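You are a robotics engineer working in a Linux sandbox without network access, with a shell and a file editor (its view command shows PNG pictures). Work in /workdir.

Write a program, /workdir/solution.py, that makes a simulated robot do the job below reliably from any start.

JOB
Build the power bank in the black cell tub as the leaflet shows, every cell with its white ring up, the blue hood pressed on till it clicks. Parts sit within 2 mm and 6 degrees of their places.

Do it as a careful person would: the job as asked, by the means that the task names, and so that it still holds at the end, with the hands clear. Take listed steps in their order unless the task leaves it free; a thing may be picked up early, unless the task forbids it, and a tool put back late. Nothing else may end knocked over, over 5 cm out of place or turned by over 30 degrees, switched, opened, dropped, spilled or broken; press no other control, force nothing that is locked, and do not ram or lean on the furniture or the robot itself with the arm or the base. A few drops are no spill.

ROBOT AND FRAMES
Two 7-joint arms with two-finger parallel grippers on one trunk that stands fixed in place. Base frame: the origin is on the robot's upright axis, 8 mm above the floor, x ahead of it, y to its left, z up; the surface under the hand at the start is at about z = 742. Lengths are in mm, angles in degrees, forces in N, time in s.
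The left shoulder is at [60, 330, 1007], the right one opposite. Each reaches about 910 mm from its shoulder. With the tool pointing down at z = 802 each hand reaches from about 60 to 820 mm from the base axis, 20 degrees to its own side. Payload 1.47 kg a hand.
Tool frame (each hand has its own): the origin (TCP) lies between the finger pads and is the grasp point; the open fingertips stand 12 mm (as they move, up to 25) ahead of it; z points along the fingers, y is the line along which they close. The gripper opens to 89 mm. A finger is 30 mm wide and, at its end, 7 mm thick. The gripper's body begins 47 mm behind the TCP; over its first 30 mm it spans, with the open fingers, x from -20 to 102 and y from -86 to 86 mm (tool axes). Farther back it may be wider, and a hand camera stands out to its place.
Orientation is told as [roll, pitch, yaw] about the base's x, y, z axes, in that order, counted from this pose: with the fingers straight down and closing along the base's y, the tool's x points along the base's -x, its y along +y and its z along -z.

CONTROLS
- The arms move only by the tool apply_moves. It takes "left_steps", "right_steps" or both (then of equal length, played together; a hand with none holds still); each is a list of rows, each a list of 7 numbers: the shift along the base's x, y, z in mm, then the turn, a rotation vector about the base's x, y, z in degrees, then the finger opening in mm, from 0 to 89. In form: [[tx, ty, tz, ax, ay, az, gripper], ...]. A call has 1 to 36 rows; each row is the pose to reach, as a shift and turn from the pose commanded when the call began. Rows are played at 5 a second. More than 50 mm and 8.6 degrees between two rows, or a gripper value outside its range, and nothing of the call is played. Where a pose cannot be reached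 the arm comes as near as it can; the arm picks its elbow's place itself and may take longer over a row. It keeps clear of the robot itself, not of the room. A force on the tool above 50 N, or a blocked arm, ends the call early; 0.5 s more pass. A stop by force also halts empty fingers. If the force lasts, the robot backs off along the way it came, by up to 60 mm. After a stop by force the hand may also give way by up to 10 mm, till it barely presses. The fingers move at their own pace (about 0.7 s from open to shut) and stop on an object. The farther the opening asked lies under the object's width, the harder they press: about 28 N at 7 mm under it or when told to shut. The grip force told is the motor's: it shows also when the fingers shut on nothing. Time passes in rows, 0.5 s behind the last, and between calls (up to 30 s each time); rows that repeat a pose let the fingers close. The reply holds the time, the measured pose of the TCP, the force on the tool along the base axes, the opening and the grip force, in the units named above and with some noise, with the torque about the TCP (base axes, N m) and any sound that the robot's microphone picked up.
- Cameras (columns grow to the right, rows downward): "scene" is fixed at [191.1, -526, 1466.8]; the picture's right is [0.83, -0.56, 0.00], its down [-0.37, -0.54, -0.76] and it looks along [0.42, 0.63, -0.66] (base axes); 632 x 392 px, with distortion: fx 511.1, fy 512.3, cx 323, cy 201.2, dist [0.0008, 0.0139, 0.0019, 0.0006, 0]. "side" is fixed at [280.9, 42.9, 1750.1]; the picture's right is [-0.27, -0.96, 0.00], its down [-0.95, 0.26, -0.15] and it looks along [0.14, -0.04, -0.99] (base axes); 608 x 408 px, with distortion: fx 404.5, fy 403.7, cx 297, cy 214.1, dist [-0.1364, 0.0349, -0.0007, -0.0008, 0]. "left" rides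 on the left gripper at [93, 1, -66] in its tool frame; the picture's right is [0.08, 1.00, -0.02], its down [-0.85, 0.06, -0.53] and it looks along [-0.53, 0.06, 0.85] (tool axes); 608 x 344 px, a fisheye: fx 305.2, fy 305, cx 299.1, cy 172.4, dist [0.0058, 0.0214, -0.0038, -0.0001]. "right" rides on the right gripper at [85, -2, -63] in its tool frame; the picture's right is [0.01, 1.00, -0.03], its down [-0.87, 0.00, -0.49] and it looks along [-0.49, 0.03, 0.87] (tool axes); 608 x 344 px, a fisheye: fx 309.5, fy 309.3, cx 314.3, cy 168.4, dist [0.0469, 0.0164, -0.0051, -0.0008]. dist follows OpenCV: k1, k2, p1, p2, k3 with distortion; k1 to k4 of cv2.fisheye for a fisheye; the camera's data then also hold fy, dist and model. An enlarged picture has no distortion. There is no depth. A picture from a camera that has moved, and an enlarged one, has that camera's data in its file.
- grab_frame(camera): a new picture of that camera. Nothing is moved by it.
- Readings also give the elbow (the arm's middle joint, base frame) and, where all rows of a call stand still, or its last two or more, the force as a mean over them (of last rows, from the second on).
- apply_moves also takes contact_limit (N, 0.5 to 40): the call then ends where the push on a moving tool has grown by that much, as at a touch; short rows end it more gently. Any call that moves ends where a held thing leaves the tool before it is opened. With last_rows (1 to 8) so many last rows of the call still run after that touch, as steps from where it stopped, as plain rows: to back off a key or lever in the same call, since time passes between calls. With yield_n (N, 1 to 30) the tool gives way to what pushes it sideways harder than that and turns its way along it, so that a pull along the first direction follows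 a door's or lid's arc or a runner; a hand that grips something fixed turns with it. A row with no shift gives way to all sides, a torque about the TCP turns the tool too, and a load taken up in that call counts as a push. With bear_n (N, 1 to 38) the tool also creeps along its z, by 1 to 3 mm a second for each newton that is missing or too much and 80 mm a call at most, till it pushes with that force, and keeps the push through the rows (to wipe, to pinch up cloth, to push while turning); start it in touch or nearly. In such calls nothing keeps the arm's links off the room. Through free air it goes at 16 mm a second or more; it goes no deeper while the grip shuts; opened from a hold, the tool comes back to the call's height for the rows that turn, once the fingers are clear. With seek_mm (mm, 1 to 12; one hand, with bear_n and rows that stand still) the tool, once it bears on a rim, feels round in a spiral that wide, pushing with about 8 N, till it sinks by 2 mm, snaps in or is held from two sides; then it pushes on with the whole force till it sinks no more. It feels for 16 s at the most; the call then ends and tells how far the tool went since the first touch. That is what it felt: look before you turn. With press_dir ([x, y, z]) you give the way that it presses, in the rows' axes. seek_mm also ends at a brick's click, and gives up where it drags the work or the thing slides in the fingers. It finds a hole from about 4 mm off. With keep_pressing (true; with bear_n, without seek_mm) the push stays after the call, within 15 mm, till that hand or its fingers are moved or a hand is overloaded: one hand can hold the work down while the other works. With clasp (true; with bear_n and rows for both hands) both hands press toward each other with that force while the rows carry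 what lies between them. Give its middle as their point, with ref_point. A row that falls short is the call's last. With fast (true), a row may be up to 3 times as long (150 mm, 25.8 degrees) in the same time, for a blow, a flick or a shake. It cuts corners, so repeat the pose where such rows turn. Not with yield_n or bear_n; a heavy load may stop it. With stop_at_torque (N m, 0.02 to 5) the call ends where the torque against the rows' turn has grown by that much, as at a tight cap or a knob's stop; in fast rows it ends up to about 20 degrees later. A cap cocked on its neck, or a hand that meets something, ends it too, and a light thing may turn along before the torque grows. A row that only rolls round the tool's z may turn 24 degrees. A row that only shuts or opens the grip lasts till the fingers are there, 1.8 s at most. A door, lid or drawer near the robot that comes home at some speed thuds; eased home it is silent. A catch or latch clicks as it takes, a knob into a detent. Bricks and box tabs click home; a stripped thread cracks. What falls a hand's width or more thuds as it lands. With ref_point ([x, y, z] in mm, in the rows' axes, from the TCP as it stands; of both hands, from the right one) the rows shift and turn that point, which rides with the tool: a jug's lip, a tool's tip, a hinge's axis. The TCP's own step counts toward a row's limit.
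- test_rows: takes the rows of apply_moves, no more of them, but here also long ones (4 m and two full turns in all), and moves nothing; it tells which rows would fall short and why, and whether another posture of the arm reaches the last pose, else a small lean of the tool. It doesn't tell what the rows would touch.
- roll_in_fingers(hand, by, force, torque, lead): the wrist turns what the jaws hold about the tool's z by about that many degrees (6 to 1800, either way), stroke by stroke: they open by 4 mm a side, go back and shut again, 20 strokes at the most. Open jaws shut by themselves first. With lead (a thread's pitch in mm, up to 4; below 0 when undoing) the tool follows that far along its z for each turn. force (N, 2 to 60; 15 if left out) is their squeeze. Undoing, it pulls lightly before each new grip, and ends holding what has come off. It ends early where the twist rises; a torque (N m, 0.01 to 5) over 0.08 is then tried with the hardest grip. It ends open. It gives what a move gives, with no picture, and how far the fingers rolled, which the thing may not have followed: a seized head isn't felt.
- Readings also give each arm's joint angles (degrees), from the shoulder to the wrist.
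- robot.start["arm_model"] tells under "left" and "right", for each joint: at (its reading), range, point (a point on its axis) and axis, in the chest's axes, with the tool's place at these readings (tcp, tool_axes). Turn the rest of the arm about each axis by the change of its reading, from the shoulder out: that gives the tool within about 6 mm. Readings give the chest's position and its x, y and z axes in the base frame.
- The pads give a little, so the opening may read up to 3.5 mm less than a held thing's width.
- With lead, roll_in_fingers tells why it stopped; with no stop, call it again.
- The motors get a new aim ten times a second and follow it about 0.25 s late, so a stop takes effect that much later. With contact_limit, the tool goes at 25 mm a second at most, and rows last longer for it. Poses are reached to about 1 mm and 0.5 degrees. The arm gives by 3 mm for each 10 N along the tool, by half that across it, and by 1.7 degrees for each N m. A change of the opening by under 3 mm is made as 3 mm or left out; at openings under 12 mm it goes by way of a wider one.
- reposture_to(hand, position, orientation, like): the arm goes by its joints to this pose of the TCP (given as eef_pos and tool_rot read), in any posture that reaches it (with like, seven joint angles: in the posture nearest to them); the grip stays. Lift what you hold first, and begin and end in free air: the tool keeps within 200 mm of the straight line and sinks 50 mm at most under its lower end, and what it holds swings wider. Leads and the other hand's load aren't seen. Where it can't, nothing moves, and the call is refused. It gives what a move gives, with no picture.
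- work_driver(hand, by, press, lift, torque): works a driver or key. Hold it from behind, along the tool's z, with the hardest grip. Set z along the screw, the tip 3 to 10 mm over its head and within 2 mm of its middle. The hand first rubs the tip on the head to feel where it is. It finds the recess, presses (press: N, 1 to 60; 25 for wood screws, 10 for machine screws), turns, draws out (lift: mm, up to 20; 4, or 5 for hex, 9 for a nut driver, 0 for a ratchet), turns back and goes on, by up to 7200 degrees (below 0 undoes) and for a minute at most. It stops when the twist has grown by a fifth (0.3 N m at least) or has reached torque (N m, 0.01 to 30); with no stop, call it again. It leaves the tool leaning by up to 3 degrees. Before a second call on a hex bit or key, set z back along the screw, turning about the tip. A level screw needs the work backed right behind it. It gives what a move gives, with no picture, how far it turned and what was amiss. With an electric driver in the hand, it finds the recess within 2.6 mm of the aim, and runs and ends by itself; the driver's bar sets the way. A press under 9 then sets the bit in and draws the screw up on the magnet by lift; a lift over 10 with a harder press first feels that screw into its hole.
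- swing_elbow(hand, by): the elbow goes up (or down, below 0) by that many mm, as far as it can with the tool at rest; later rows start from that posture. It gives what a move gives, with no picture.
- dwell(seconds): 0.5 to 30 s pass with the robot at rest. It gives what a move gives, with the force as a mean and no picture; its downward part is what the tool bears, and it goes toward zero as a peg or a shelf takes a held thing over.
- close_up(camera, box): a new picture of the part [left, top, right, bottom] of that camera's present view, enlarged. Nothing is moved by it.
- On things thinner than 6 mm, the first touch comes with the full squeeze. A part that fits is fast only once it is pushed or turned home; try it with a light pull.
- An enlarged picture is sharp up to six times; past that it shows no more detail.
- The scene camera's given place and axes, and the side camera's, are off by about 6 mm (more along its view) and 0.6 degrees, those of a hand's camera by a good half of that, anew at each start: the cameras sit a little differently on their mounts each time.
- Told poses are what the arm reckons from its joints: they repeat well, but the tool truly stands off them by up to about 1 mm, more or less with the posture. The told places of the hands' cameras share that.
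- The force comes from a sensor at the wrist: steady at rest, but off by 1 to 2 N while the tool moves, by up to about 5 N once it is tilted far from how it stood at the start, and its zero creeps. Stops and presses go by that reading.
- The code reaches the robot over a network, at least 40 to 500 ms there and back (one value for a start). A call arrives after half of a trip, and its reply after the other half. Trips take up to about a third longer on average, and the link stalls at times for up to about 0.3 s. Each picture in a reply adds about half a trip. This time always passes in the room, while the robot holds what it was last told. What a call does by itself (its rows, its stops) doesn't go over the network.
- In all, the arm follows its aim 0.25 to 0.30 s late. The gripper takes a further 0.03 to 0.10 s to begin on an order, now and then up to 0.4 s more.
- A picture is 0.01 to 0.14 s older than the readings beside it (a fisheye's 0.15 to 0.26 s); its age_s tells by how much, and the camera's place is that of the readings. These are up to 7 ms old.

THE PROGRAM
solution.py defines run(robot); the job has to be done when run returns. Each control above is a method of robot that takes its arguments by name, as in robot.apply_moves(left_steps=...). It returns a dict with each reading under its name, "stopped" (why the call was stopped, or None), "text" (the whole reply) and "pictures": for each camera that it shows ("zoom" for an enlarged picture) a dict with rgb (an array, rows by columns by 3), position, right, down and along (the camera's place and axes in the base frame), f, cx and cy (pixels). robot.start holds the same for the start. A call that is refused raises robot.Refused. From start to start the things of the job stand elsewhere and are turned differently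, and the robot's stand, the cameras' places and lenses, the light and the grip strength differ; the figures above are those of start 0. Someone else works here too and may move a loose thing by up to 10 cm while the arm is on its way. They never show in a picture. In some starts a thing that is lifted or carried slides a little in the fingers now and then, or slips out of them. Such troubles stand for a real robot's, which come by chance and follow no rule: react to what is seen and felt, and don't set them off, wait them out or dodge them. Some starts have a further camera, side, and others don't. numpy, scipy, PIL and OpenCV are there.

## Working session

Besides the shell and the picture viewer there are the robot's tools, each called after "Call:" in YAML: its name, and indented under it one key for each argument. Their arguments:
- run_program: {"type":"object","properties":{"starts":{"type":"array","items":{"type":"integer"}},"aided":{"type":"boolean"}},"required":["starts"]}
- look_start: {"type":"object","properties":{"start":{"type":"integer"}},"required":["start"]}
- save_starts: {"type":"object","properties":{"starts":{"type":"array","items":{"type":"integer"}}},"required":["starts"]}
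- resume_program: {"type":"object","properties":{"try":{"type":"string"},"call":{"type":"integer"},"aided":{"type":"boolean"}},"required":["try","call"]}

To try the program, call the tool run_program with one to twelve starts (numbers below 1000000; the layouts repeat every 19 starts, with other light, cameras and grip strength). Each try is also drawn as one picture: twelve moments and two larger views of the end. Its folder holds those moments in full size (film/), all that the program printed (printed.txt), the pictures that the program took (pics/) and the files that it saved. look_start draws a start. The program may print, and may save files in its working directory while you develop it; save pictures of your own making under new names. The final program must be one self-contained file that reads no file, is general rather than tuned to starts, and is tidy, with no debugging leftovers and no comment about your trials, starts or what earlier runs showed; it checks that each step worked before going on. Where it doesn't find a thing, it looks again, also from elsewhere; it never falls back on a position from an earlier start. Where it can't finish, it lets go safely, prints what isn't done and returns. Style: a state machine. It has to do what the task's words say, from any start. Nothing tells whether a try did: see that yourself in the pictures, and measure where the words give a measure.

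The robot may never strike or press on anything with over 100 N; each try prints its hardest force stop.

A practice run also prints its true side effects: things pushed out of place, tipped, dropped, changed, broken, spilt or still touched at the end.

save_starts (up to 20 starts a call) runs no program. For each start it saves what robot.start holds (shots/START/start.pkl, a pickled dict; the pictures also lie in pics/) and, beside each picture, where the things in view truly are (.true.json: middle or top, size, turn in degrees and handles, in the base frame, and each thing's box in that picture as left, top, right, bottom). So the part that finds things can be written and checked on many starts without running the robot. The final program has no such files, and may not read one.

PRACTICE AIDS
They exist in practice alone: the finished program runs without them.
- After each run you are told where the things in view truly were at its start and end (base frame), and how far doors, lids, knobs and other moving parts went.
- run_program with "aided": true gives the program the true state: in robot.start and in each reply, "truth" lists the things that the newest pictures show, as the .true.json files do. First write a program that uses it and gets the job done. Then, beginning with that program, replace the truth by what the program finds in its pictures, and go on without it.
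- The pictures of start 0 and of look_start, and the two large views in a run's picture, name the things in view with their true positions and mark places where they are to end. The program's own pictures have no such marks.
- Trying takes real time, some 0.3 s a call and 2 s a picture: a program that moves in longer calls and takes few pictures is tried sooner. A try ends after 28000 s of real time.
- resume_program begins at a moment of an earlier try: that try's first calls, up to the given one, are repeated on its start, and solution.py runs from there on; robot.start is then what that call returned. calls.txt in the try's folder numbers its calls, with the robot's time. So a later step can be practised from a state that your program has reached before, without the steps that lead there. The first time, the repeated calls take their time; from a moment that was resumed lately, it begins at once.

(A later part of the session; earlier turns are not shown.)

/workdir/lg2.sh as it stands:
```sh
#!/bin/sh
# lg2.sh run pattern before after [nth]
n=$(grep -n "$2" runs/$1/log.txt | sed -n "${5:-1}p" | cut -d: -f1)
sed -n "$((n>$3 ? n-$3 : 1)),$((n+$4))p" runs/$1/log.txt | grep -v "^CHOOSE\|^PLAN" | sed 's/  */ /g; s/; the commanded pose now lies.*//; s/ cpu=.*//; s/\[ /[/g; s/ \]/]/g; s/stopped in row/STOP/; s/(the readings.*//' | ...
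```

```bash
cd /workdir && cat > ins.sh <<'E'
#!/bin/sh
awk "/^EXAMINE $2/{f=1} f" runs/$1/log.txt | awk '/^INSERT|^ADJUST/{if(l)print l; l=""} /^     mv/{l=$0} /  hold|SLID|Setback|joint|final|EXAMINED|MOVED|RESULT/{if(l)print l; l=""; print}' | sed 's/  */ /g; s/; the commanded pose now lies.*//; s/ cpu=.*//; s/\[ /[/g; s/ \]/]/g; s/stopped in row/STOP/; s/(the readings.*//; s/^ mv \(\[[^]]*\]\) \[[^]]*\]/\1/' | cut -c1-130 | sed -n $3p
E
chmod +x ins.sh; ./ins.sh 035_start66 button 1,72; grep -n "just\|hold " runs/035_start66/log.txt | sed -n '25,34p' | cut -c1-60
```

```text
 EXAMINED [547.81 -295.41 773.92] axis [0. 0. 1.] true-est [0.2 0.4 0.1] tilt 0
 right w10 final True [539. -297. 796.] lean [-0. 0.] yaw -169 strain 0.1 [352. -228. 850.] lean [0. -0.] yaw 86 strain 0.0
 joint 0.97 [547.44 -295.36 767.33] axis [0. -0. 1.] yaw -178.16
[-0.2 -0.14 0.36] F [0.1 0.2 0.] w 10.4 
 joint 0.84 [336.29 -242.83 754.52] axis [0. -0. 1.] yaw 45.70
 hold [-0.3 0.1 -0.2] [-0.2 -0.5 -0.] tilt 1 true-est [0.1 -0.4 0.1] tilt 0
[0.17 0.35 2.12] F [-0.4 0.2 2.8] w 10.4 4 
[0.18 -0.46 2.12] F [-0.5 0.1 2.7] w 10.4 5 
[0.87 -0.59 2.05] F [-1.1 -0.1 4.] w 10.4 10 
 hold [0.1 -0. -0.] [0.1 0.2 0.] tilt 0 true-est [-0.1 0.4 -0.2] tilt 0
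[-0.22 -0.9 2.08] F [-1.2 0. 4.9] w 10.4 6 
[1.66 -0.36 2.09] F [-0.9 -0.1 3.4] w 10.4 6 
[0.46 0.15 1.78] F [-1.2 0.1 4.9] w 10.4 6 
 hold [0. -0. -0.] [0. 0.1 0.1] tilt 0 true-est [-0.4 -0.7 -0.4] tilt 0
[0.26 -1.48 2.02] F [-1.1 0. 4.7] w 10.4 6 
[-1.36 -1. 2.12] F [-1.2 0.1 4.8] w 10.4 6 
[1.54 -0.04 2.23] F [-1.5 0. 4.6] w 10.4 6 
 hold [0. 0. -0.] [0.1 0. 0.] tilt 0 true-est [0.1 0.2 -0.2] tilt 0
[-0.76 0.5 1.95] F [-1.2 0.2 4.9] w 10.4 6 
[1.4 -1.48 2.23] F [-0.5 0.8 4.3] w 10.4 6 
[-0.32 -1.41 1.91] F [-1.1 0.1 4.4] w 10.4 6 
 hold [0. -0. -0.] [0. -0. 0.] tilt 0 true-est [-0.3 -0.3 -0.3] tilt 0
[0.98 1.1 17.24] F [0.1 0.2 -0.2] w 10.4 
Setback: the button didn't go in
 right w10 final True [542. -289. 795.] lean [0. 0.] yaw 131 strain 0.1 [351. -228. 850.] lean [-0. -0.] yaw 85 strain 0.0
 joint 0.83 [334.74 -242.68 754.73] axis [0. -0. 1.] yaw 45.48
 hold [0. 0. -0.] [-0.2 -0.4 -0.] tilt 1 true-est [-0.4 -0.2 0.4] tilt 0
[-0.05 0.09 2.3] F [-0.3 -0.1 0.9] w 10.4 4 STOP 8 (right hand): touch
[-0.21 -0.4 2.09] F [-0.6 -0.2 2.9] w 10.4 5 
[0.75 0.2 2.03] F [-0.8 -0.1 3.5] w 10.4 10 
 hold [0. -0. -0.] [0.1 0.3 -0.] tilt 0 true-est [0.1 0.3 0.] tilt 0
[-0.51 -0.56 2.04] F [-1.1 0.3 4.8] w 10.4 6 
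[0.75 -0.19 2.1] F [0.2 0.9 2.7] w 10.4 6 
[0.24 0.54 2.31] F [-0.4 0. 4.6] w 10.4 6 
 hold [0. 0. -0.] [-0.1 -0.4 0.1] tilt 1 true-est [-0.6 0.1 0.5] tilt 0
[0.42 -1.02 2.33] F [-1.2 0.2 4.6] w 10.4 6 
[-1.53 -0.67 2.15] F [-1.3 0.1 4.8] w 10.4 6 
[1.72 -0.18 2.04] F [-1.2 0.1 4.1] w 10.4 6 
 hold [0. -0. -0.] [0.1 0.3 0.1] tilt 0 true-est [0. 0.5 -0.3] tilt 1
[-0.71 0.79 2.3] F [-1.1 0.3 4.4] w 10.4 6 
[0.97 -1.65 2.34] F [-0.2 0.4 4.2] w 10.4 6 
[-0.36 -1.1 1.95] F [-1.1 0. 4.8] w 10.4 6 
 hold [0. 0. -0.] [0. 0.1 -0.] tilt 0 true-est [-0.6 0.4 -0.1] tilt 0
[0.63 1.14 16.63] F [0. 0.1 -0.1] w 10.4 
Setback: the button didn't go in
 right w10 final False [539. -297. 795.] lean [0. 0.] yaw -169 strain 0.1 [607. -151. 782.] lean [0. -0.] yaw -170 strain 0.0
[0.12 -0.37 -0.91] F [0.1 0.1 0.1] w 10.4 
 hold [-0. 0. -0.] [-0.1 -0.5 -0.1] tilt 1 true-est [-0.1 0.4 0.6] tilt 0
[-0.1 0.1 0.1] F [0.2 0.2 0.1] w 15.2 
 EXAMINED [615.11 -149.58 759.77] axis [-0. 0. 1.] true-est [-0.1 0.6 0.2] tilt 0
 right w10 final True [609. -155. 781.] lean [-0. -0.] yaw -137 strain 0.0 [351. -229. 850.] lean [-0. -0.] yaw 85 strain 0.0
 joint 0.99 [615.05 -150. 753.11] axis [0. 0. 1.] yaw -145.22
[-0.23 0.08 0.08] F [-0.2 0.1 -0.1] w 10.4 
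 joint 0.74 [335.14 -242.85 753.98] axis [-0. 0. 1.] yaw 45.23
 hold [0.1 0.1 -0.] [0.1 -0.5 0.1] tilt 0 true-est [-0.2 -0.1 0.7] tilt 0
[-0.09 0.05 2.22] F [0. -0.4 2.9] w 10.4 4 
[0.1 -0.35 2.22] F [-0.6 0.1 2.6] w 10.4 5 
[0.71 -0.36 2.74] F [-0.5 -0.1 4.9] w 10.4 10 
 hold [0. -0. -0.] [0.2 0.2 -0.1] tilt 0 true-est [0. -0. 0.1] tilt 0
[-0.43 -0.52 2.35] F [-1. -0.1 4.7] w 10.4 6 
[1.13 -0.06 2.25] F [-0.8 -0.4 4.7] w 10.4 6 
[0.13 0.58 2.03] F [-1. -0.1 4.4] w 10.4 6 
 hold [0. 0. -0.] [-0.1 0. -0.1] tilt 0 true-est [-0.1 0.5 0.] tilt 0
[0.44 -0.69 2.39] F [-0.2 -0.2 0.9] w 10.4 6 STOP 7 (right hand): touch
[-1.22 -0.4 2.16] F [-0.6 -0.2 4.7] w 10.4 6 
[1.59 -0. 2.16] F [-1. -0.1 4.8] w 10.4 6 
 hold [0. -0. -0.] [-0.1 -0. -0.1] tilt 0 true-est [0.2 0.2 -0.4] tilt 0
[-0.4 0.7 1.96] F [-1. -0.4 4.9] w 10.4 6 
[1.41 -1.66 2.53] F [-0.1 -0.2 3.6] w 10.4 6 
[-0.53 -1.57 2.44] F [-1.3 -0.2 4.9] w 10.4 6 
 hold [0. 0. -0.] [-0.1 -0.1 -0.1] tilt 1 true-est [0.4 -0.2 0.1] tilt 0
[1.33 1.09 16.85] F [0.1 0. 0.2] w 10.4 
436:  hold [ 0.1 -0.  -0. ] [0.1 0.2 0. ] tilt 0 true-est [-
442:   v111 just 0.79 292 [ 0.03 -0.43  0.  ] [-0.01 -0.02  
448:   v112 just 0.79 263 [0.16 0.21 0.01] [ 0.02 -0.01 -0.1
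454:   v113 just 0.81 275 [-1.3  -0.23  0.01] [-0.   -0.    
455:   v114 hold 1.00 75 [ 0.   -0.05  0.04] [-0.12 -0.03 -0
456:  hold [ 0. -0. -0.] [0.  0.1 0.1] tilt 0 true-est [-0.4
462:   v115 just 0.80 261 [0.25 0.21 0.01] [ 0.01 -0.01 -0.1
468:   v116 just 0.76 254 [-0.13  0.02  0.  ] [-0.   -0.01 -
474:   v117 just 0.80 265 [0.25 0.34 0.01] [ 0.01 -0.01 -0.0
475:   v118 hold 1.00 75 [ 0.   -0.04  0.03] [-0.02 -0.05 -0
```

```bash
cd /workdir && ls && wc -l src/* && cat mk.sh && W=170 ./lg2.sh 035_start66 'button' 0 0 | head -60
```

```text
a.py
b.py
cal1.py
cal8.pkl
dbg.py
dims.py
dims2.py
dims3.py
ed.py
ev_survey.py
ins.sh
lg.sh
lg2.sh
mk.sh
mont.py
off.py
old
ortho.py
pics
rs.py
runs
shots
sl.py
solution.py
src
start0
summ.py
t_btn.py
t_cmp.py
t_drop.py
t_leaf.py
t_move.py
t_pairs.py
t_plan.py
t_prop.py
t_q.py
t_reach.py
t_survey.py
t_under.py
xlib.py
zs.py
  106 src/10_geometry.py
  104 src/20_shapes.py
  316 src/30_vision.py
  242 src/40_arm.py
  429 src/50_bench.py
  227 src/60_plan.py
  411 src/70_build.py
 1835 total
#!/bin/sh
cd /workdir; if [ "$1" = final ]; then cat src/*.py > solution.py; else cat src/*.py dbg.py $1 > solution.py; fi; python -c "import solution"
 v8 rec button[551. -298.] 0.98 57
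```

```bash
cd /workdir && cat src/10_geometry* src/20_shapes*
```

```text
"""Builds the power bank: six cells, contact frame, board, gauge, button and hood go onto the cell tub.

Lengths are in mm and angles in degrees. A pose is a 4 x 4 matrix in the base frame. Each part's own
frame has its origin in the middle of its foot and z up, as the part stands in the finished bank.
"""
import contextlib
import copy
import enum
import functools
import itertools
from collections import namedtuple

import cv2
import numpy as np
from scipy import ndimage
from scipy.optimize import least_squares
from scipy.spatial.transform import Rotation

X, Y, Z = np.eye(3)
HANDS = ("left", "right")
DOWN = np.diag([-1.0, 1.0, -1.0])


# ---------------------------------------------------------------- geometry

def turn(vector):
    return Rotation.from_rotvec(np.asarray(vector, float), degrees=True).as_matrix()


def turn_vector(matrix):
    return Rotation.from_matrix(matrix[:3, :3]).as_rotvec(degrees=True)


def pose(position=(0, 0, 0), axes=np.eye(3)):
    result = np.eye(4)
    result[:3, :3], result[:3, 3] = axes, position
    return result


def inverse(p):
    return pose(-p[:3, :3].T @ p[:3, 3], p[:3, :3].T)


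def apply(p, points):
    return np.asarray(points, float) @ p[:3, :3].T + p[:3, 3]


def shifted(p, by):
    return pose(p[:3, 3] + by, p[:3, :3])


def unit(v):
    return v / np.maximum(np.linalg.norm(v, axis=-1, keepdims=True), 1e-9)


def length(v):
    return float(np.linalg.norm(v))


def angle_between(a, b):
    return float(np.degrees(np.arccos(np.clip(unit(a) @ unit(b), -1, 1))))


def heading(v):
    return float(np.degrees(np.arctan2(v[1], v[0])))


def swing(a, b):
    """The rotation vector of the shortest turn from direction a to direction b."""
    return unit(np.cross(a, b)) * angle_between(a, b)


def spaced(points, gap, count):
    """The first few of the points that keep that gap from each other."""
    chosen = []
    for point in points:
        if len(chosen) < count and all(length(point - other) > gap for other in chosen):
            chosen.append(point)
    return chosen


def rounded_rectangle(half_x, half_y, radius):
    steps = 9 if radius > 2 else 3
    corners = []
    for quarter, (sx, sy) in enumerate([(1, 1), (-1, 1), (-1, -1), (1, -1)]):
        a = (quarter + np.linspace(0.002, 0.998, steps)) * np.pi / 2
        middle = [sx * (half_x - radius), sy * (half_y - radius)]
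        corners.append(middle + radius * np.c_[np.cos(a), np.sin(a)])
    return np.concatenate(corners)


def box(low, high, place=np.eye(4)):
    """A box as five rows: its three axes, its middle and its half sizes."""
    low, high = np.minimum(low, high), np.maximum(low, high)
    return np.vstack([place[:3, :3].T, apply(place, (low + high) / 2), (high - low) / 2])


def box_gaps(first, second):
    """For each box of the first list: a lower bound on its distance to the boxes of the second."""
    a, b = np.broadcast_arrays(np.array(first)[:, None], np.array(second)[None])
    crossed = np.cross(a[:, :, :3, None], b[:, :, None, :3]).reshape(*a.shape[:2], 9, 3)
    axes = np.concatenate([a[:, :, :3], b[:, :, :3], unit(crossed + 1e-7)], axis=2)
    gaps = np.abs(axes @ (a[:, :, 3] - b[:, :, 3])[..., None])
    for c in (a, b):
        gaps -= np.abs(axes @ c[:, :, :3].swapaxes(2, 3)) @ c[:, :, 4, :, None]
    return gaps[..., 0].max(2).min(1)


# ---------------------------------------------------------------- the parts' shapes

# A body is an upright prism whose outline shows against its background by its hue. A mark is a flat
# figure that is told from its surroundings by its hue. Both are rounded rectangles seen from above.
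# facing: 1 for what counts only from above, -1 only from below.
Body = namedtuple("Body", "hue x y half_x half_y radius foot top bevel facing", defaults=(0,))
Mark = namedtuple("Mark", "hue x y half_x half_y radius z facing", defaults=(1,))

CELL_LENGTH, RACK_PITCH, RACK_FLOOR, FRAME_PLATE = 65.0, 48.1, 6.0, 7.3
POCKETS = [(x, y) for y in (10.2, -10.2) for x in (-20.4, 0.0, 20.4)]
PORTS = [(-17.0, 10.0), (2.0, 10.0)]
GAUGE_SEAT, BUTTON_SEAT = (-10.0, -8.5), (16.0, -7.0)


def fence(hue, x, y, half_x, half_y, foot, top, wall=1.3):
    return [Body(hue, x + s * (half_x - wall / 2), y, wall / 2, half_y, 0.2, foot, top, 0.25) for s in (-1, 1)] \
        + [Body(hue, x, y + s * (half_y - wall / 2), half_x, wall / 2, 0.2, foot, top, 0.25) for s in (-1, 1)]


DRAWINGS = {
    "tub": [Body("dark", 0, 0, 34.5, 24.3, 3.0, 0, 8.8, 0.4), Body("dark", 0, 0, 32.6, 22.4, 1.1, 1.0, 30.0, 0.4)]
    + [Mark("dark", x, y, 9.45, 9.45, 4.1, 29.8) for x, y in POCKETS]
    + [Mark("bright", x, y, 4.55, 4.55, 4.55, 3.2) for x, y in POCKETS],
    "cell": [Body("green", 0, 0, 9.2, 9.2, 9.2, 0, 64.7, 0.6), Mark("white", 0, 0, 7.0, 7.0, 7.0, 64.9),
             Mark("dark", 0, 0, 4.35, 4.35, 4.35, 64.9), Mark("white", 0, 0, 8.3, 8.3, 8.3, 0, -1)],
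    "ring": [Body(None, 0, 0, 9.2, 9.2, 9.2, -3, 0, 0.6), Mark("white", 0, 0, 7.0, 7.0, 7.0, -0.1)],
    "frame": [Body("bright", 0, 0, 32.45, 22.25, 1.8, 0, 7.0, 0.4), Mark("dark", 0, 0, 28.3, 18.3, 0.2, 9.1),
              Mark("dark", 0, 0, 30.55, 20.35, 1.5, 0.1, -1)] + fence("bright", 0, 0, 29.6, 19.6, 7.0, 9.2),
    "board": [Body("olive", 0, 0, 28.0, 18.0, 1.3, 0, 1.6, 0.3, -1), Mark("green", 0, 0, 27.9, 17.9, 1.3, 1.6),
              Body(None, 20.0, 10.5, 4.3, 4.3, 1.0, 1.6, 5.6, 0.3)]
    + [Body("bright", x, y, 6.6, 2.9, 0.5, 1.6, 11.6, 0.2) for x, y in PORTS]
    + [Mark("blue", x, y + 1.06, 5.35, 1.03, 0.1, 11.6) for x, y in PORTS]
    + fence("black", *GAUGE_SEAT, 12.55, 7.05, 1.6, 4.3) + fence("black", *BUTTON_SEAT, 7.05, 7.05, 1.6, 4.3),
    "gauge": [Body("bright", 0, 0, 11.0, 5.5, 0.5, 0, 7.5, 0.2), Mark("dark", 0, 0, 10.43, 4.94, 0.1, 7.5)]
    + [Mark("bright", 4.78 * x, 0, 1.52, 3.0, 0.5, 7.5) for x in (-1.5, -0.5, 0.5, 1.5)],
    "button": [Body("orange", 0, 0, 5.5, 5.5, 5.5, 0, 7.9, 0.6), Body("orange", 0, 0, 3.7, 3.7, 3.7, 7.0, 12.6, 0.7)],
    "hood": [Body("blue", 0, 0, 34.5, 24.3, 2.9, 0, 74.6, 0.45), Mark("dark", 0, 0, 33.0, 22.9, 1.5, 0, -1)]
    + [Mark("hole", x, y, 7.85, 4.1, 0.5, 74.1) for x, y in PORTS]
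    + [Mark("hole", *GAUGE_SEAT, 9.6, 3.9, 0.5, 74.1), Mark("hole", *BUTTON_SEAT, 4.95, 4.95, 4.95, 74.1)],
}


class Prism:
    """A body at a given scale: its corners, and the planes that bound it."""

    def __init__(self, body, scale=1.0):
        self.hue, self.facing = body.hue, body.facing
        x, y, half_x, half_y, radius, foot, top, bevel = np.array(body[1:9], float) * scale
        wide = rounded_rectangle(half_x, half_y, radius) + [x, y]
        narrow = (wide - [x, y]) * [1 - bevel / half_x, 1 - bevel / half_y] + [x, y]
        layers = [(narrow, foot), (wide, foot + bevel), (wide, top - bevel), (narrow, top)]
        self.corners = np.concatenate([np.c_[ring, np.full(len(ring), z)] for ring, z in layers])
        a = np.linspace(0, 2 * np.pi, 16 if radius > 2 else 4, endpoint=False)
        self.normals = np.r_[np.c_[np.cos(a), np.sin(a), 0 * a], [Z, -Z]]
        self.offsets = (self.corners @ self.normals.T).max(0)

    def pierce(self, eye, points, grow=0.0):
        """Where the rays from the eye enter the prism (1 is at the point); infinite for those that miss."""
        slope = (points - eye) @ self.normals.T
        slope[np.abs(slope) < 1e-9] = 1e-9
        at = (self.offsets + grow - self.normals @ eye) / slope
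        enter = np.where(slope < 0, at, 0).max(1)
        leave = np.where(slope > 0, at, np.inf).min(1)
        return np.where(enter < leave, enter, np.inf)


class Shape:
    """One part or several put together, each given as its kind and its place."""

    def __init__(self, parts, scale):
        self.prisms, self.marks = [], []
        for kind, (x, y, z) in parts:
            bodies = [item for item in DRAWINGS[kind] if isinstance(item, Body)]
            own = range(len(self.prisms), len(self.prisms) + len(bodies))
            self.prisms += [Prism(b._replace(x=b.x + x, y=b.y + y, foot=b.foot + z, top=b.top + z), scale) for b in bodies]
            for mark in (item for item in DRAWINGS[kind] if isinstance(item, Mark)):
                ring = rounded_rectangle(mark.half_x, mark.half_y, mark.radius) + [mark.x + x, mark.y + y]
                self.marks.append((mark.hue, np.c_[ring, np.full(len(ring), mark.z + z)] * scale, mark.facing, own))
        self.corners = np.concatenate([prism.corners for prism in self.prisms])
        low, high = self.corners.min(0), self.corners.max(0)
        self.middle, self.half, self.height = (low + high) / 2, (high - low) / 2, high[2]
        self.size = 2 * length(self.half)

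    def boxes(self, place):
        return [box(prism.corners.min(0), prism.corners.max(0), place) for prism in self.prisms]

    def blinds(self, place):
        return [(prism, place) for prism in self.prisms]

    def filling(self):
        """Points spread through the shape's volume."""
        points = [self.corners]
        for prism in self.prisms:
            spans = zip(prism.corners.min(0), prism.corners.max(0))
            grid = np.array(list(itertools.product(*(np.linspace(a, b, int(22 * (b - a) / self.size) + 2) for a, b in spans))))
            points.append(grid[(grid @ prism.normals.T < prism.offsets + 0.3).all(1)])
        return np.concatenate(points)

    def resting(self, x, y, level, axes):
        """The pose with these axes, the middle over x, y and the lowest point on the level."""
        middle = axes @ self.middle
        return pose([x - middle[0], y - middle[1], level - (self.corners @ axes[2]).min()], axes)
```

```bash
cd /workdir && cat src/30_vision* 
```

```text
# ---------------------------------------------------------------- pictures and model fitting

def hue_value(hue, rgb):
    """How much a colour is of the given hue; a clear edge makes a step of about 1."""
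    r, g, b = rgb[..., 0], rgb[..., 1], rgb[..., 2]
    total = r + g + b + 24
    if hue in ("bright", "dark"):
        return np.log(total) * (4.0 if hue == "bright" else -5.0)
    if hue in ("green", "white"):
        return (g - r) / total * (12.0 if hue == "green" else -10.0)
    if hue == "black":
        return -3.0 * np.log(g + 8)
    if hue == "hole":
        return -3.0 * np.log(np.maximum(b - r, 0) + 12)
    if hue == "olive":
        return (g - b - 1.4 * np.abs(r - 0.94 * g)) / total * 14.0
    return (b - r if hue == "blue" else r - g) / total * 8.0


class View:
    """A picture with its camera's pose. Blinds are (prism, pose) pairs that may hide what is looked for."""

    def __init__(self, picture, camera, blinds=()):
        self.picture, self.camera, self.blinds = picture, camera, list(blinds)
        self.rgb = picture["rgb"].astype(np.float32)
        self.f = picture["f"]
        self.focal = np.array([self.f, picture.get("fy", self.f)])
        self.centre = np.array([picture["cx"], picture["cy"]])
        self.fisheye = np.array(picture["dist"], float) if picture.get("model") == "fisheye" else None
        self.extent = np.array(self.rgb.shape[1::-1])

    @property
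    def eye(self):
        return self.camera[:3, 3]

    def behind(self, blinds):
        twin = copy.copy(self)
        twin.blinds = self.blinds + blinds
        return twin

    def project(self, points):
        q = (np.asarray(points, float) - self.eye) @ self.camera[:3, :3]
        if self.fisheye is None:
            return q[..., :2] / np.maximum(q[..., 2:], 1e-3) * self.focal + self.centre
        off = np.maximum(np.linalg.norm(q[..., :2], axis=-1, keepdims=True), 1e-9)
        a = np.minimum(np.arctan2(off, q[..., 2:]), 1.4)
        bent = a * (1 + sum(k * a ** (2 * i + 2) for i, k in enumerate(self.fisheye)))
        return q[..., :2] / off * bent * self.focal + self.centre

    def rays(self, pixels):
        flat = (np.asarray(pixels, float).reshape(-1, 2) - self.centre) / self.focal
        if self.fisheye is not None:
            flat = cv2.fisheye.undistortPoints(flat[:, None], np.eye(3), self.fisheye)[:, 0]
        return unit(np.c_[flat, np.ones(len(flat))]) @ self.camera[:3, :3].T

    def on_level(self, pixels, z):
        rays = self.rays(pixels)
        return self.eye + rays * ((z - self.eye[2]) / np.minimum(rays[:, 2:], -1e-3))

    def shows(self, pixels, border=3):
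        return ((pixels >= border) & (pixels < self.extent - 1 - border)).all(-1)

    def pixels_per_mm(self, point):
        reach = point - self.eye
        return self.f / (reach @ self.camera[:3, 2] if self.fisheye is None else length(reach))

    def sample(self, pixels, image=None):
        pixels = pixels.astype(np.float32)
        return cv2.remap(self.rgb if image is None else image, pixels[..., 0], pixels[..., 1],
                         cv2.INTER_LINEAR, borderMode=cv2.BORDER_REPLICATE)


Edges = namedtuple("Edges", "points pixels normals hues hidden")


def walk(view, loop, spacing):
    """Evenly spaced points of a closed convex line, with its outward normals in the picture."""
    loop = np.r_[loop, loop[:1]]
    flat = view.project(loop)
    steps = np.diff(flat, axis=0)
    run = np.r_[0, np.cumsum(np.linalg.norm(steps, axis=1) + 1e-9)]
    count = int(np.clip(run[-1] / spacing, 8, 240))
    at = (np.arange(count) + 0.5) * run[-1] / count
    side = np.searchsorted(run, at) - 1
    share = ((at - run[side]) / (run[side + 1] - run[side]))[:, None]
    normals = unit(steps[side] @ [[0, 1], [-1, 0]])
    normals *= np.sign(((flat[side] - flat.mean(0)) * normals).sum())
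    return loop[side] * (1 - share) + loop[side + 1] * share, normals


def visible_edges(view, shape, place, count=60):
    """Points on the outlines and marks of a shape that the view should show."""
    spacing = max(2.5, shape.size * view.pixels_per_mm(apply(place, shape.middle)) / count)
    back = inverse(place)
    eye = apply(back, view.eye)
    figures = []
    for index, prism in enumerate(shape.prisms):
        if prism.hue and prism.facing * eye[2] >= 0:
            corners = apply(place, prism.corners)
            hull = cv2.convexHull(view.project(corners).astype(np.float32), returnPoints=False)[:, 0]
            figures.append((*walk(view, corners[hull], spacing), prism.hue, index))
    for index, (hue, loop, facing, _) in enumerate(shape.marks, len(shape.prisms)):
        if unit(eye - loop[0])[2] * facing > 0.2:
            figures.append((*walk(view, apply(place, loop), spacing), hue, index))
    points, normals = (np.concatenate([figure[i] for figure in figures]) for i in (0, 1))
    hues, owner = (np.concatenate([[figure[i]] * len(figure[0]) for figure in figures]) for i in (2, 3))
    pixels, local = view.project(points), apply(back, points)
    near = 1 - 1.2 / np.linalg.norm(points - view.eye, axis=1)
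    seen = np.ones(len(points), bool)
    for index, prism in enumerate(shape.prisms):
        enter = prism.pierce(eye, local)
        its_marks = [i for i, mark in enumerate(shape.marks, len(shape.prisms)) if index in mark[3]]
        inside = (local @ prism.normals.T < prism.offsets + 0.2).all(1) & np.isin(owner, its_marks)
        merges = (hues == prism.hue) & (owner < len(shape.prisms)) & np.isfinite(enter)
        seen &= (owner == index) | ~((enter < near) & ~inside | merges)
        sunk = inside & (local[:, 2] < prism.offsets[-2] - 5) & (eye[2] > local[:, 2])
        if sunk.any():
            mouth = eye + (local[sunk] - eye) * np.minimum(enter[sunk], 1)[:, None]
            middles = np.array([shape.marks[i - len(shape.prisms)][1].mean(0) for i in owner[sunk]])
            seen[sunk] &= np.abs(mouth - middles)[:, :2].max(1) < 8
    facing = seen.sum()
    seen &= view.shows(pixels)
    for prism, where in view.blinds:
        back = inverse(where)
        seen &= prism.pierce(apply(back, view.eye), apply(back, points), 0.5) > 1
    return Edges(points[seen], pixels[seen], normals[seen], hues[seen], facing - seen.sum())


def match_edges(view, edges, reach):
    """For each model edge point: how many pixels outward the picture has that edge, and how clear it is."""
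    step = max(0.5, reach / 20)
    along = np.arange(-np.ceil(reach / step) - 6, np.ceil(reach / step) + 7) * step
    lines = edges.pixels[:, None] + edges.normals[:, None] * along[:, None]
    aside = edges.normals[:, None] @ [[0, 1], [-1, 0]]
    profile = np.mean([view.sample(lines + aside * k) for k in (-2, -1, 0, 1, 2)], 0)
    slope = np.linalg.norm(ndimage.gaussian_filter1d(profile, 1.6, axis=1, order=1), axis=2)
    profile = ndimage.uniform_filter1d(profile, 3, axis=1)
    value = np.zeros(slope.shape)
    for hue in set(edges.hues):
        value[edges.hues == hue] = hue_value(hue, profile[edges.hues == hue])
    contrast = value[:, :-10] - value[:, 10:]
    before, here, after, along = slope[:, 4:-6], slope[:, 5:-5], slope[:, 6:-4], along[5:-5]
    peak = here >= ndimage.maximum_filter1d(slope, 7, axis=1)[:, 5:-5]
    merit = np.where(peak, np.tanh(contrast), 0) * np.exp(-0.5 * (along / reach) ** 2)
    best = np.arange(len(merit)), merit.argmax(1)
    fine = 0.5 * (after[best] - before[best]) / np.maximum(2 * here[best] - before[best] - after[best], 1e-6)
    clear = np.clip((contrast[best] - 0.25) / 0.5, 0, 1) * peak[best]
    return along[best[1]] + np.clip(fine, -1, 1) * step, clear


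Fit = namedtuple("Fit", "pose score seen hidden")
NO_FIT = Fit(None, 0.0, 0, 1)


def fit_pose(views, shape, guess, spread, reaches=(2.0, 1.0, 0.5), axes=np.eye(3), start=None):
    """Moves a shape till its edges lie on those of the pictures.

    spread tells how far the guess may be off: three shifts and three turns, in the given axes.
    The shape's size, the glare round its edges and by how much two views miss each other are fitted along with the pose.
    The score is the share of the expected edges that were found.
    """
    place = (guess if start is None else start).copy()
    prior = np.r_[1 / np.asarray(spread, float), 2.0, 2.0, 1.2, 2.0]
    extras, fit = np.zeros(4), NO_FIT
    for reach in (*reaches, reaches[-1]):
        middle = apply(place, shape.middle)
        rows, gaps, weights, units, hidden = [], [], [], [], 0
        for view, other in zip(views, views[::-1]):
            apart = unit(np.cross(middle - view.eye, middle - other.eye))
            edges = visible_edges(view, shape, shifted(place, apart * extras[3]))
            hidden += edges.hidden
            if len(edges.points) < 8:
                continue
            per_mm = view.pixels_per_mm(middle)
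            gap, clear = match_edges(view, edges, max(2.5, reach * per_mm))
            moved = np.stack([view.project(edges.points + 0.1 * axis) - edges.pixels for axis in (X, Y, Z)], 1)
            shift = 10 * (moved * edges.normals[:, None]).sum(2)
            lighter = np.isin(edges.hues, ("bright", "white")) * 1.0 - np.isin(edges.hues, ("dark", "black"))
            coloured = np.isin(edges.hues, ("green", "blue", "orange"))
            lever = edges.points - middle
            rows.append(np.c_[shift @ axes, np.radians(np.cross(lever, shift)) @ axes, lighter, coloured,
                              (lever * shift).sum(1) / 100, shift @ apart])
            gaps.append(gap)
            weights.append(clear)
            units.append(np.full(len(gap), max(per_mm, 4.0)))
        if not rows:
            return NO_FIT
        rows, gaps, weights, units = map(np.concatenate, (rows, gaps, weights, units))
        gaps = gaps - rows[:, 6:9] @ extras[:3]
        state = np.r_[(middle - apply(guess, shape.middle)) @ axes, turn_vector(place @ inverse(guess)) @ axes, extras]
        change, trust = np.zeros(10), 40 * len(views) / len(gaps) / (0.25 + (0.04 * units) ** 2)
        for tolerance in np.geomspace(reach, max(reach / 5, 0.12), 6):
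            w = trust * weights / (1 + ((gaps - rows @ change) / (tolerance * units)) ** 2) ** 2
            change = np.linalg.solve(rows.T @ (rows * w[:, None]) + np.diag(prior ** 2),
                                     rows.T @ (gaps * w) - state * prior ** 2)
        spin = turn(axes @ change[3:6])
        place = pose(middle + axes @ change[:3] + spin @ (place[:3, 3] - middle), spin @ place[:3, :3])
        extras += change[6:]
        found = (weights > 0.2) & (np.abs(gaps - rows @ change) < 0.35 * units)
        fit = Fit(place, float(found.mean()), len(gaps), hidden / (hidden + len(gaps)))
    return fit


def search(view, shape, guesses, radius, keep=3):
    """Slides each guess over the picture, up to radius away on its level; gives the best few poses."""
    grain = float(np.clip(shape.size / 45, 0.6, 1.6))
    per_mm = view.pixels_per_mm(guesses[0][:3, 3])
    shrink = min(1.0, 1.5 / (grain * per_mm))
    small = cv2.resize(view.rgb, None, fx=shrink, fy=shrink, interpolation=cv2.INTER_AREA)
    span = int(np.ceil(radius * per_mm * shrink))
    windows, results = {}, []
    for guess in guesses:
        edges = visible_edges(view, shape, guess, 24)
        if len(edges.points) < 12:
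            continue
        total = 0
        for hue in set(edges.hues):
            if hue not in windows:
                value = np.pad(hue_value(hue, cv2.GaussianBlur(small, (0, 0), 0.6)), span + 4, mode="edge")
                windows[hue] = np.lib.stride_tricks.sliding_window_view(value, (2 * span + 1,) * 2)
            at, out = (edges.pixels[edges.hues == hue] + 0.5) * shrink + 3.5, edges.normals[edges.hues == hue]
            inner, outer = np.rint(at - 1.3 * out).astype(int), np.rint(at + 1.1 * out).astype(int)
            step = windows[hue][inner[:, 1], inner[:, 0]] - windows[hue][outer[:, 1], outer[:, 0]]
            total = total + np.clip(step, -0.5, 1).sum(0)
        row, column = np.unravel_index(total.argmax(), total.shape)
        middle = apply(guess, shape.middle)
        pixel = view.project(middle) + np.array([column - span, row - span]) / shrink
        results.append((total.max() / (len(edges.points) + 10), shifted(guess, view.on_level(pixel, middle[2])[0] - middle)))
    return [place for _, place in sorted(results, key=lambda result: -result[0])[:keep]]


class Plan:
    """A picture redrawn as a map of one level of the work area."""
    LOW, HIGH, GRAIN = np.array([160.0, -480.0]), np.array([960.0, 420.0]), 1.2

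    def __init__(self, view, level, hidden=(), walls=()):
        reach = view.on_level(np.mgrid[0:1:3j, 0:1:3j].reshape(2, -1).T * view.extent, level)[:, :2]
        low, high = np.clip(reach.min(0), self.LOW, self.HIGH - 20), np.clip(reach.max(0), self.LOW + 20, self.HIGH)
        x, y = np.meshgrid(*(np.arange(a, b, self.GRAIN) for a, b in zip(low, high)), indexing="ij")
        self.points = np.dstack([x, y, np.full(x.shape, level)])
        pixels = view.project(self.points)
        mask = np.ones(view.rgb.shape[:2], np.uint8)
        for corners in [*hidden, *(apply(where, prism.corners) for prism, where in view.blinds)]:
            cv2.fillConvexPoly(mask, cv2.convexHull(np.rint(view.project(corners)).astype(np.int32)), 0)
        self.rgb = view.sample(pixels)
        self.open = view.shows(pixels) & (view.sample(pixels, cv2.erode(mask, np.ones((5, 5)))) > 0)
        for wall in walls:
            self.open &= (self.points - wall[3]) @ wall[0] < -wall[4, 0] - 3

    def patches(self, hue, size):
        """The places where a patch of that hue and size stands out, each with how much it does."""
        rgb = cv2.GaussianBlur(self.rgb, (0, 0), 0.8)
        if hue == "striped":
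            value = 8 * np.sqrt(np.abs(cv2.cornerMinEigenVal(np.log(self.rgb[..., 2] + 20), 9)))
        elif hue == "bright":
            value = np.log(rgb[..., 1:].min(2) + 8)
        elif hue == "dark":
            value = -np.log(cv2.erode(rgb, np.ones((5, 5))).max(2) + 8)
        elif hue == "green":
            value = np.clip(hue_value(hue, rgb), 1.0, 2.2) * np.clip(1 + 3 * hue_value(hue, rgb[..., ::-1]), 0, 1)
            value = np.maximum(value, 1.0)
        else:
            value = np.maximum(hue_value(hue, rgb), -0.3 if hue == "olive" else 1.3)
        cells = size / self.GRAIN
        window = np.ones((int(min(cells, 60) * 1.2) + 5,) * 2, np.uint8)
        peaks = cv2.morphologyEx(value, cv2.MORPH_TOPHAT, window) * self.open
        peaks = cv2.GaussianBlur(peaks, (0, 0), cells / 4, borderType=cv2.BORDER_CONSTANT)
        rows, columns = np.nonzero((peaks >= ndimage.maximum_filter(peaks, int(cells))) & (peaks > 0.03))
        return zip(self.points[rows, columns], peaks[rows, columns])

    def leaflet_foot(self):
        """The two ends of the nearest long, straight edge that has white paper behind it, or None."""
        low, high = self.rgb.min(2), self.rgb.max(2)
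        paper = (low > 0.55 * np.percentile(low[self.open], 98)) & (low > 0.68 * high) & self.open
        paper = cv2.morphologyEx(paper.astype(np.uint8), cv2.MORPH_CLOSE, np.ones((5, 5)))
        labels, _ = ndimage.label(paper)
        paper = (np.bincount(labels.ravel())[labels] * self.GRAIN ** 2 > 7000) & (labels > 0)
        first = paper.argmax(0)
        edge = self.points[first, np.arange(len(first)), :2][first * self.GRAIN > 300]
        best = edge[:0]
        for a in np.radians(np.arange(-35, 36)):
            depth = edge @ [np.cos(a), np.sin(a)]
            on_line = np.abs(depth[:, None] - depth) < 4
            if len(edge) and on_line.sum(1).max() > len(best):
                best = edge[on_line[on_line.sum(1).argmax()]]
        return (best[0], best[-1]) if len(best) * self.GRAIN > 150 else None


def clearest_patches(plans, hue, size, near, count):
    """Where the plans show the clearest patches of that hue and size; those near the given point count more."""
    patches = [patch for plan in plans for patch in plan.patches(hue, size)]
    patches.sort(key=lambda patch: -patch[1] / (1 + (length((patch[0] - near)[:2]) / 220) ** 2))
    return spaced([point for point, _ in patches], size / 2.5, count)


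def white_rings(view, middle, half=130, grain=0.6):
    """The white rings with a green rim on the level of that middle, the clearest first."""
    x, y = np.meshgrid(*[np.arange(-half, half, grain)] * 2)
    points = middle + np.dstack([x, y, 0 * x])
    rgb = cv2.GaussianBlur(view.sample(view.project(points)), (0, 0), 0.7)
    red, green = np.log(rgb[..., 0] + 8), hue_value("green", rgb)
    merit = np.zeros(red.shape)
    ways = [np.array([np.sin(a), np.cos(a)]) / grain for a in np.linspace(0, 2 * np.pi, 16, endpoint=False)]
    for radius in (5.6, 6.2, 6.8, 7.4, 8.0):
        total = 0
        for way in ways:
            inner, outer = (np.rint(way * (radius + off)).astype(int) for off in (-1.2, 1.0))
            step = np.minimum(3 * (np.roll(red, inner, (0, 1)) - np.roll(red, outer, (0, 1))),
                              2 * (np.roll(green, outer, (0, 1)) - np.roll(green, inner, (0, 1))))
            total = total + np.clip(step, -1, 1) / len(ways)
        merit = np.maximum(merit, total)
    smooth = cv2.GaussianBlur(merit, (0, 0), 1.0)
    peaks = (smooth >= ndimage.maximum_filter(smooth, int(20 / grain))) & (merit > 0.75)
    return points[peaks][np.argsort(-smooth[peaks])]
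```

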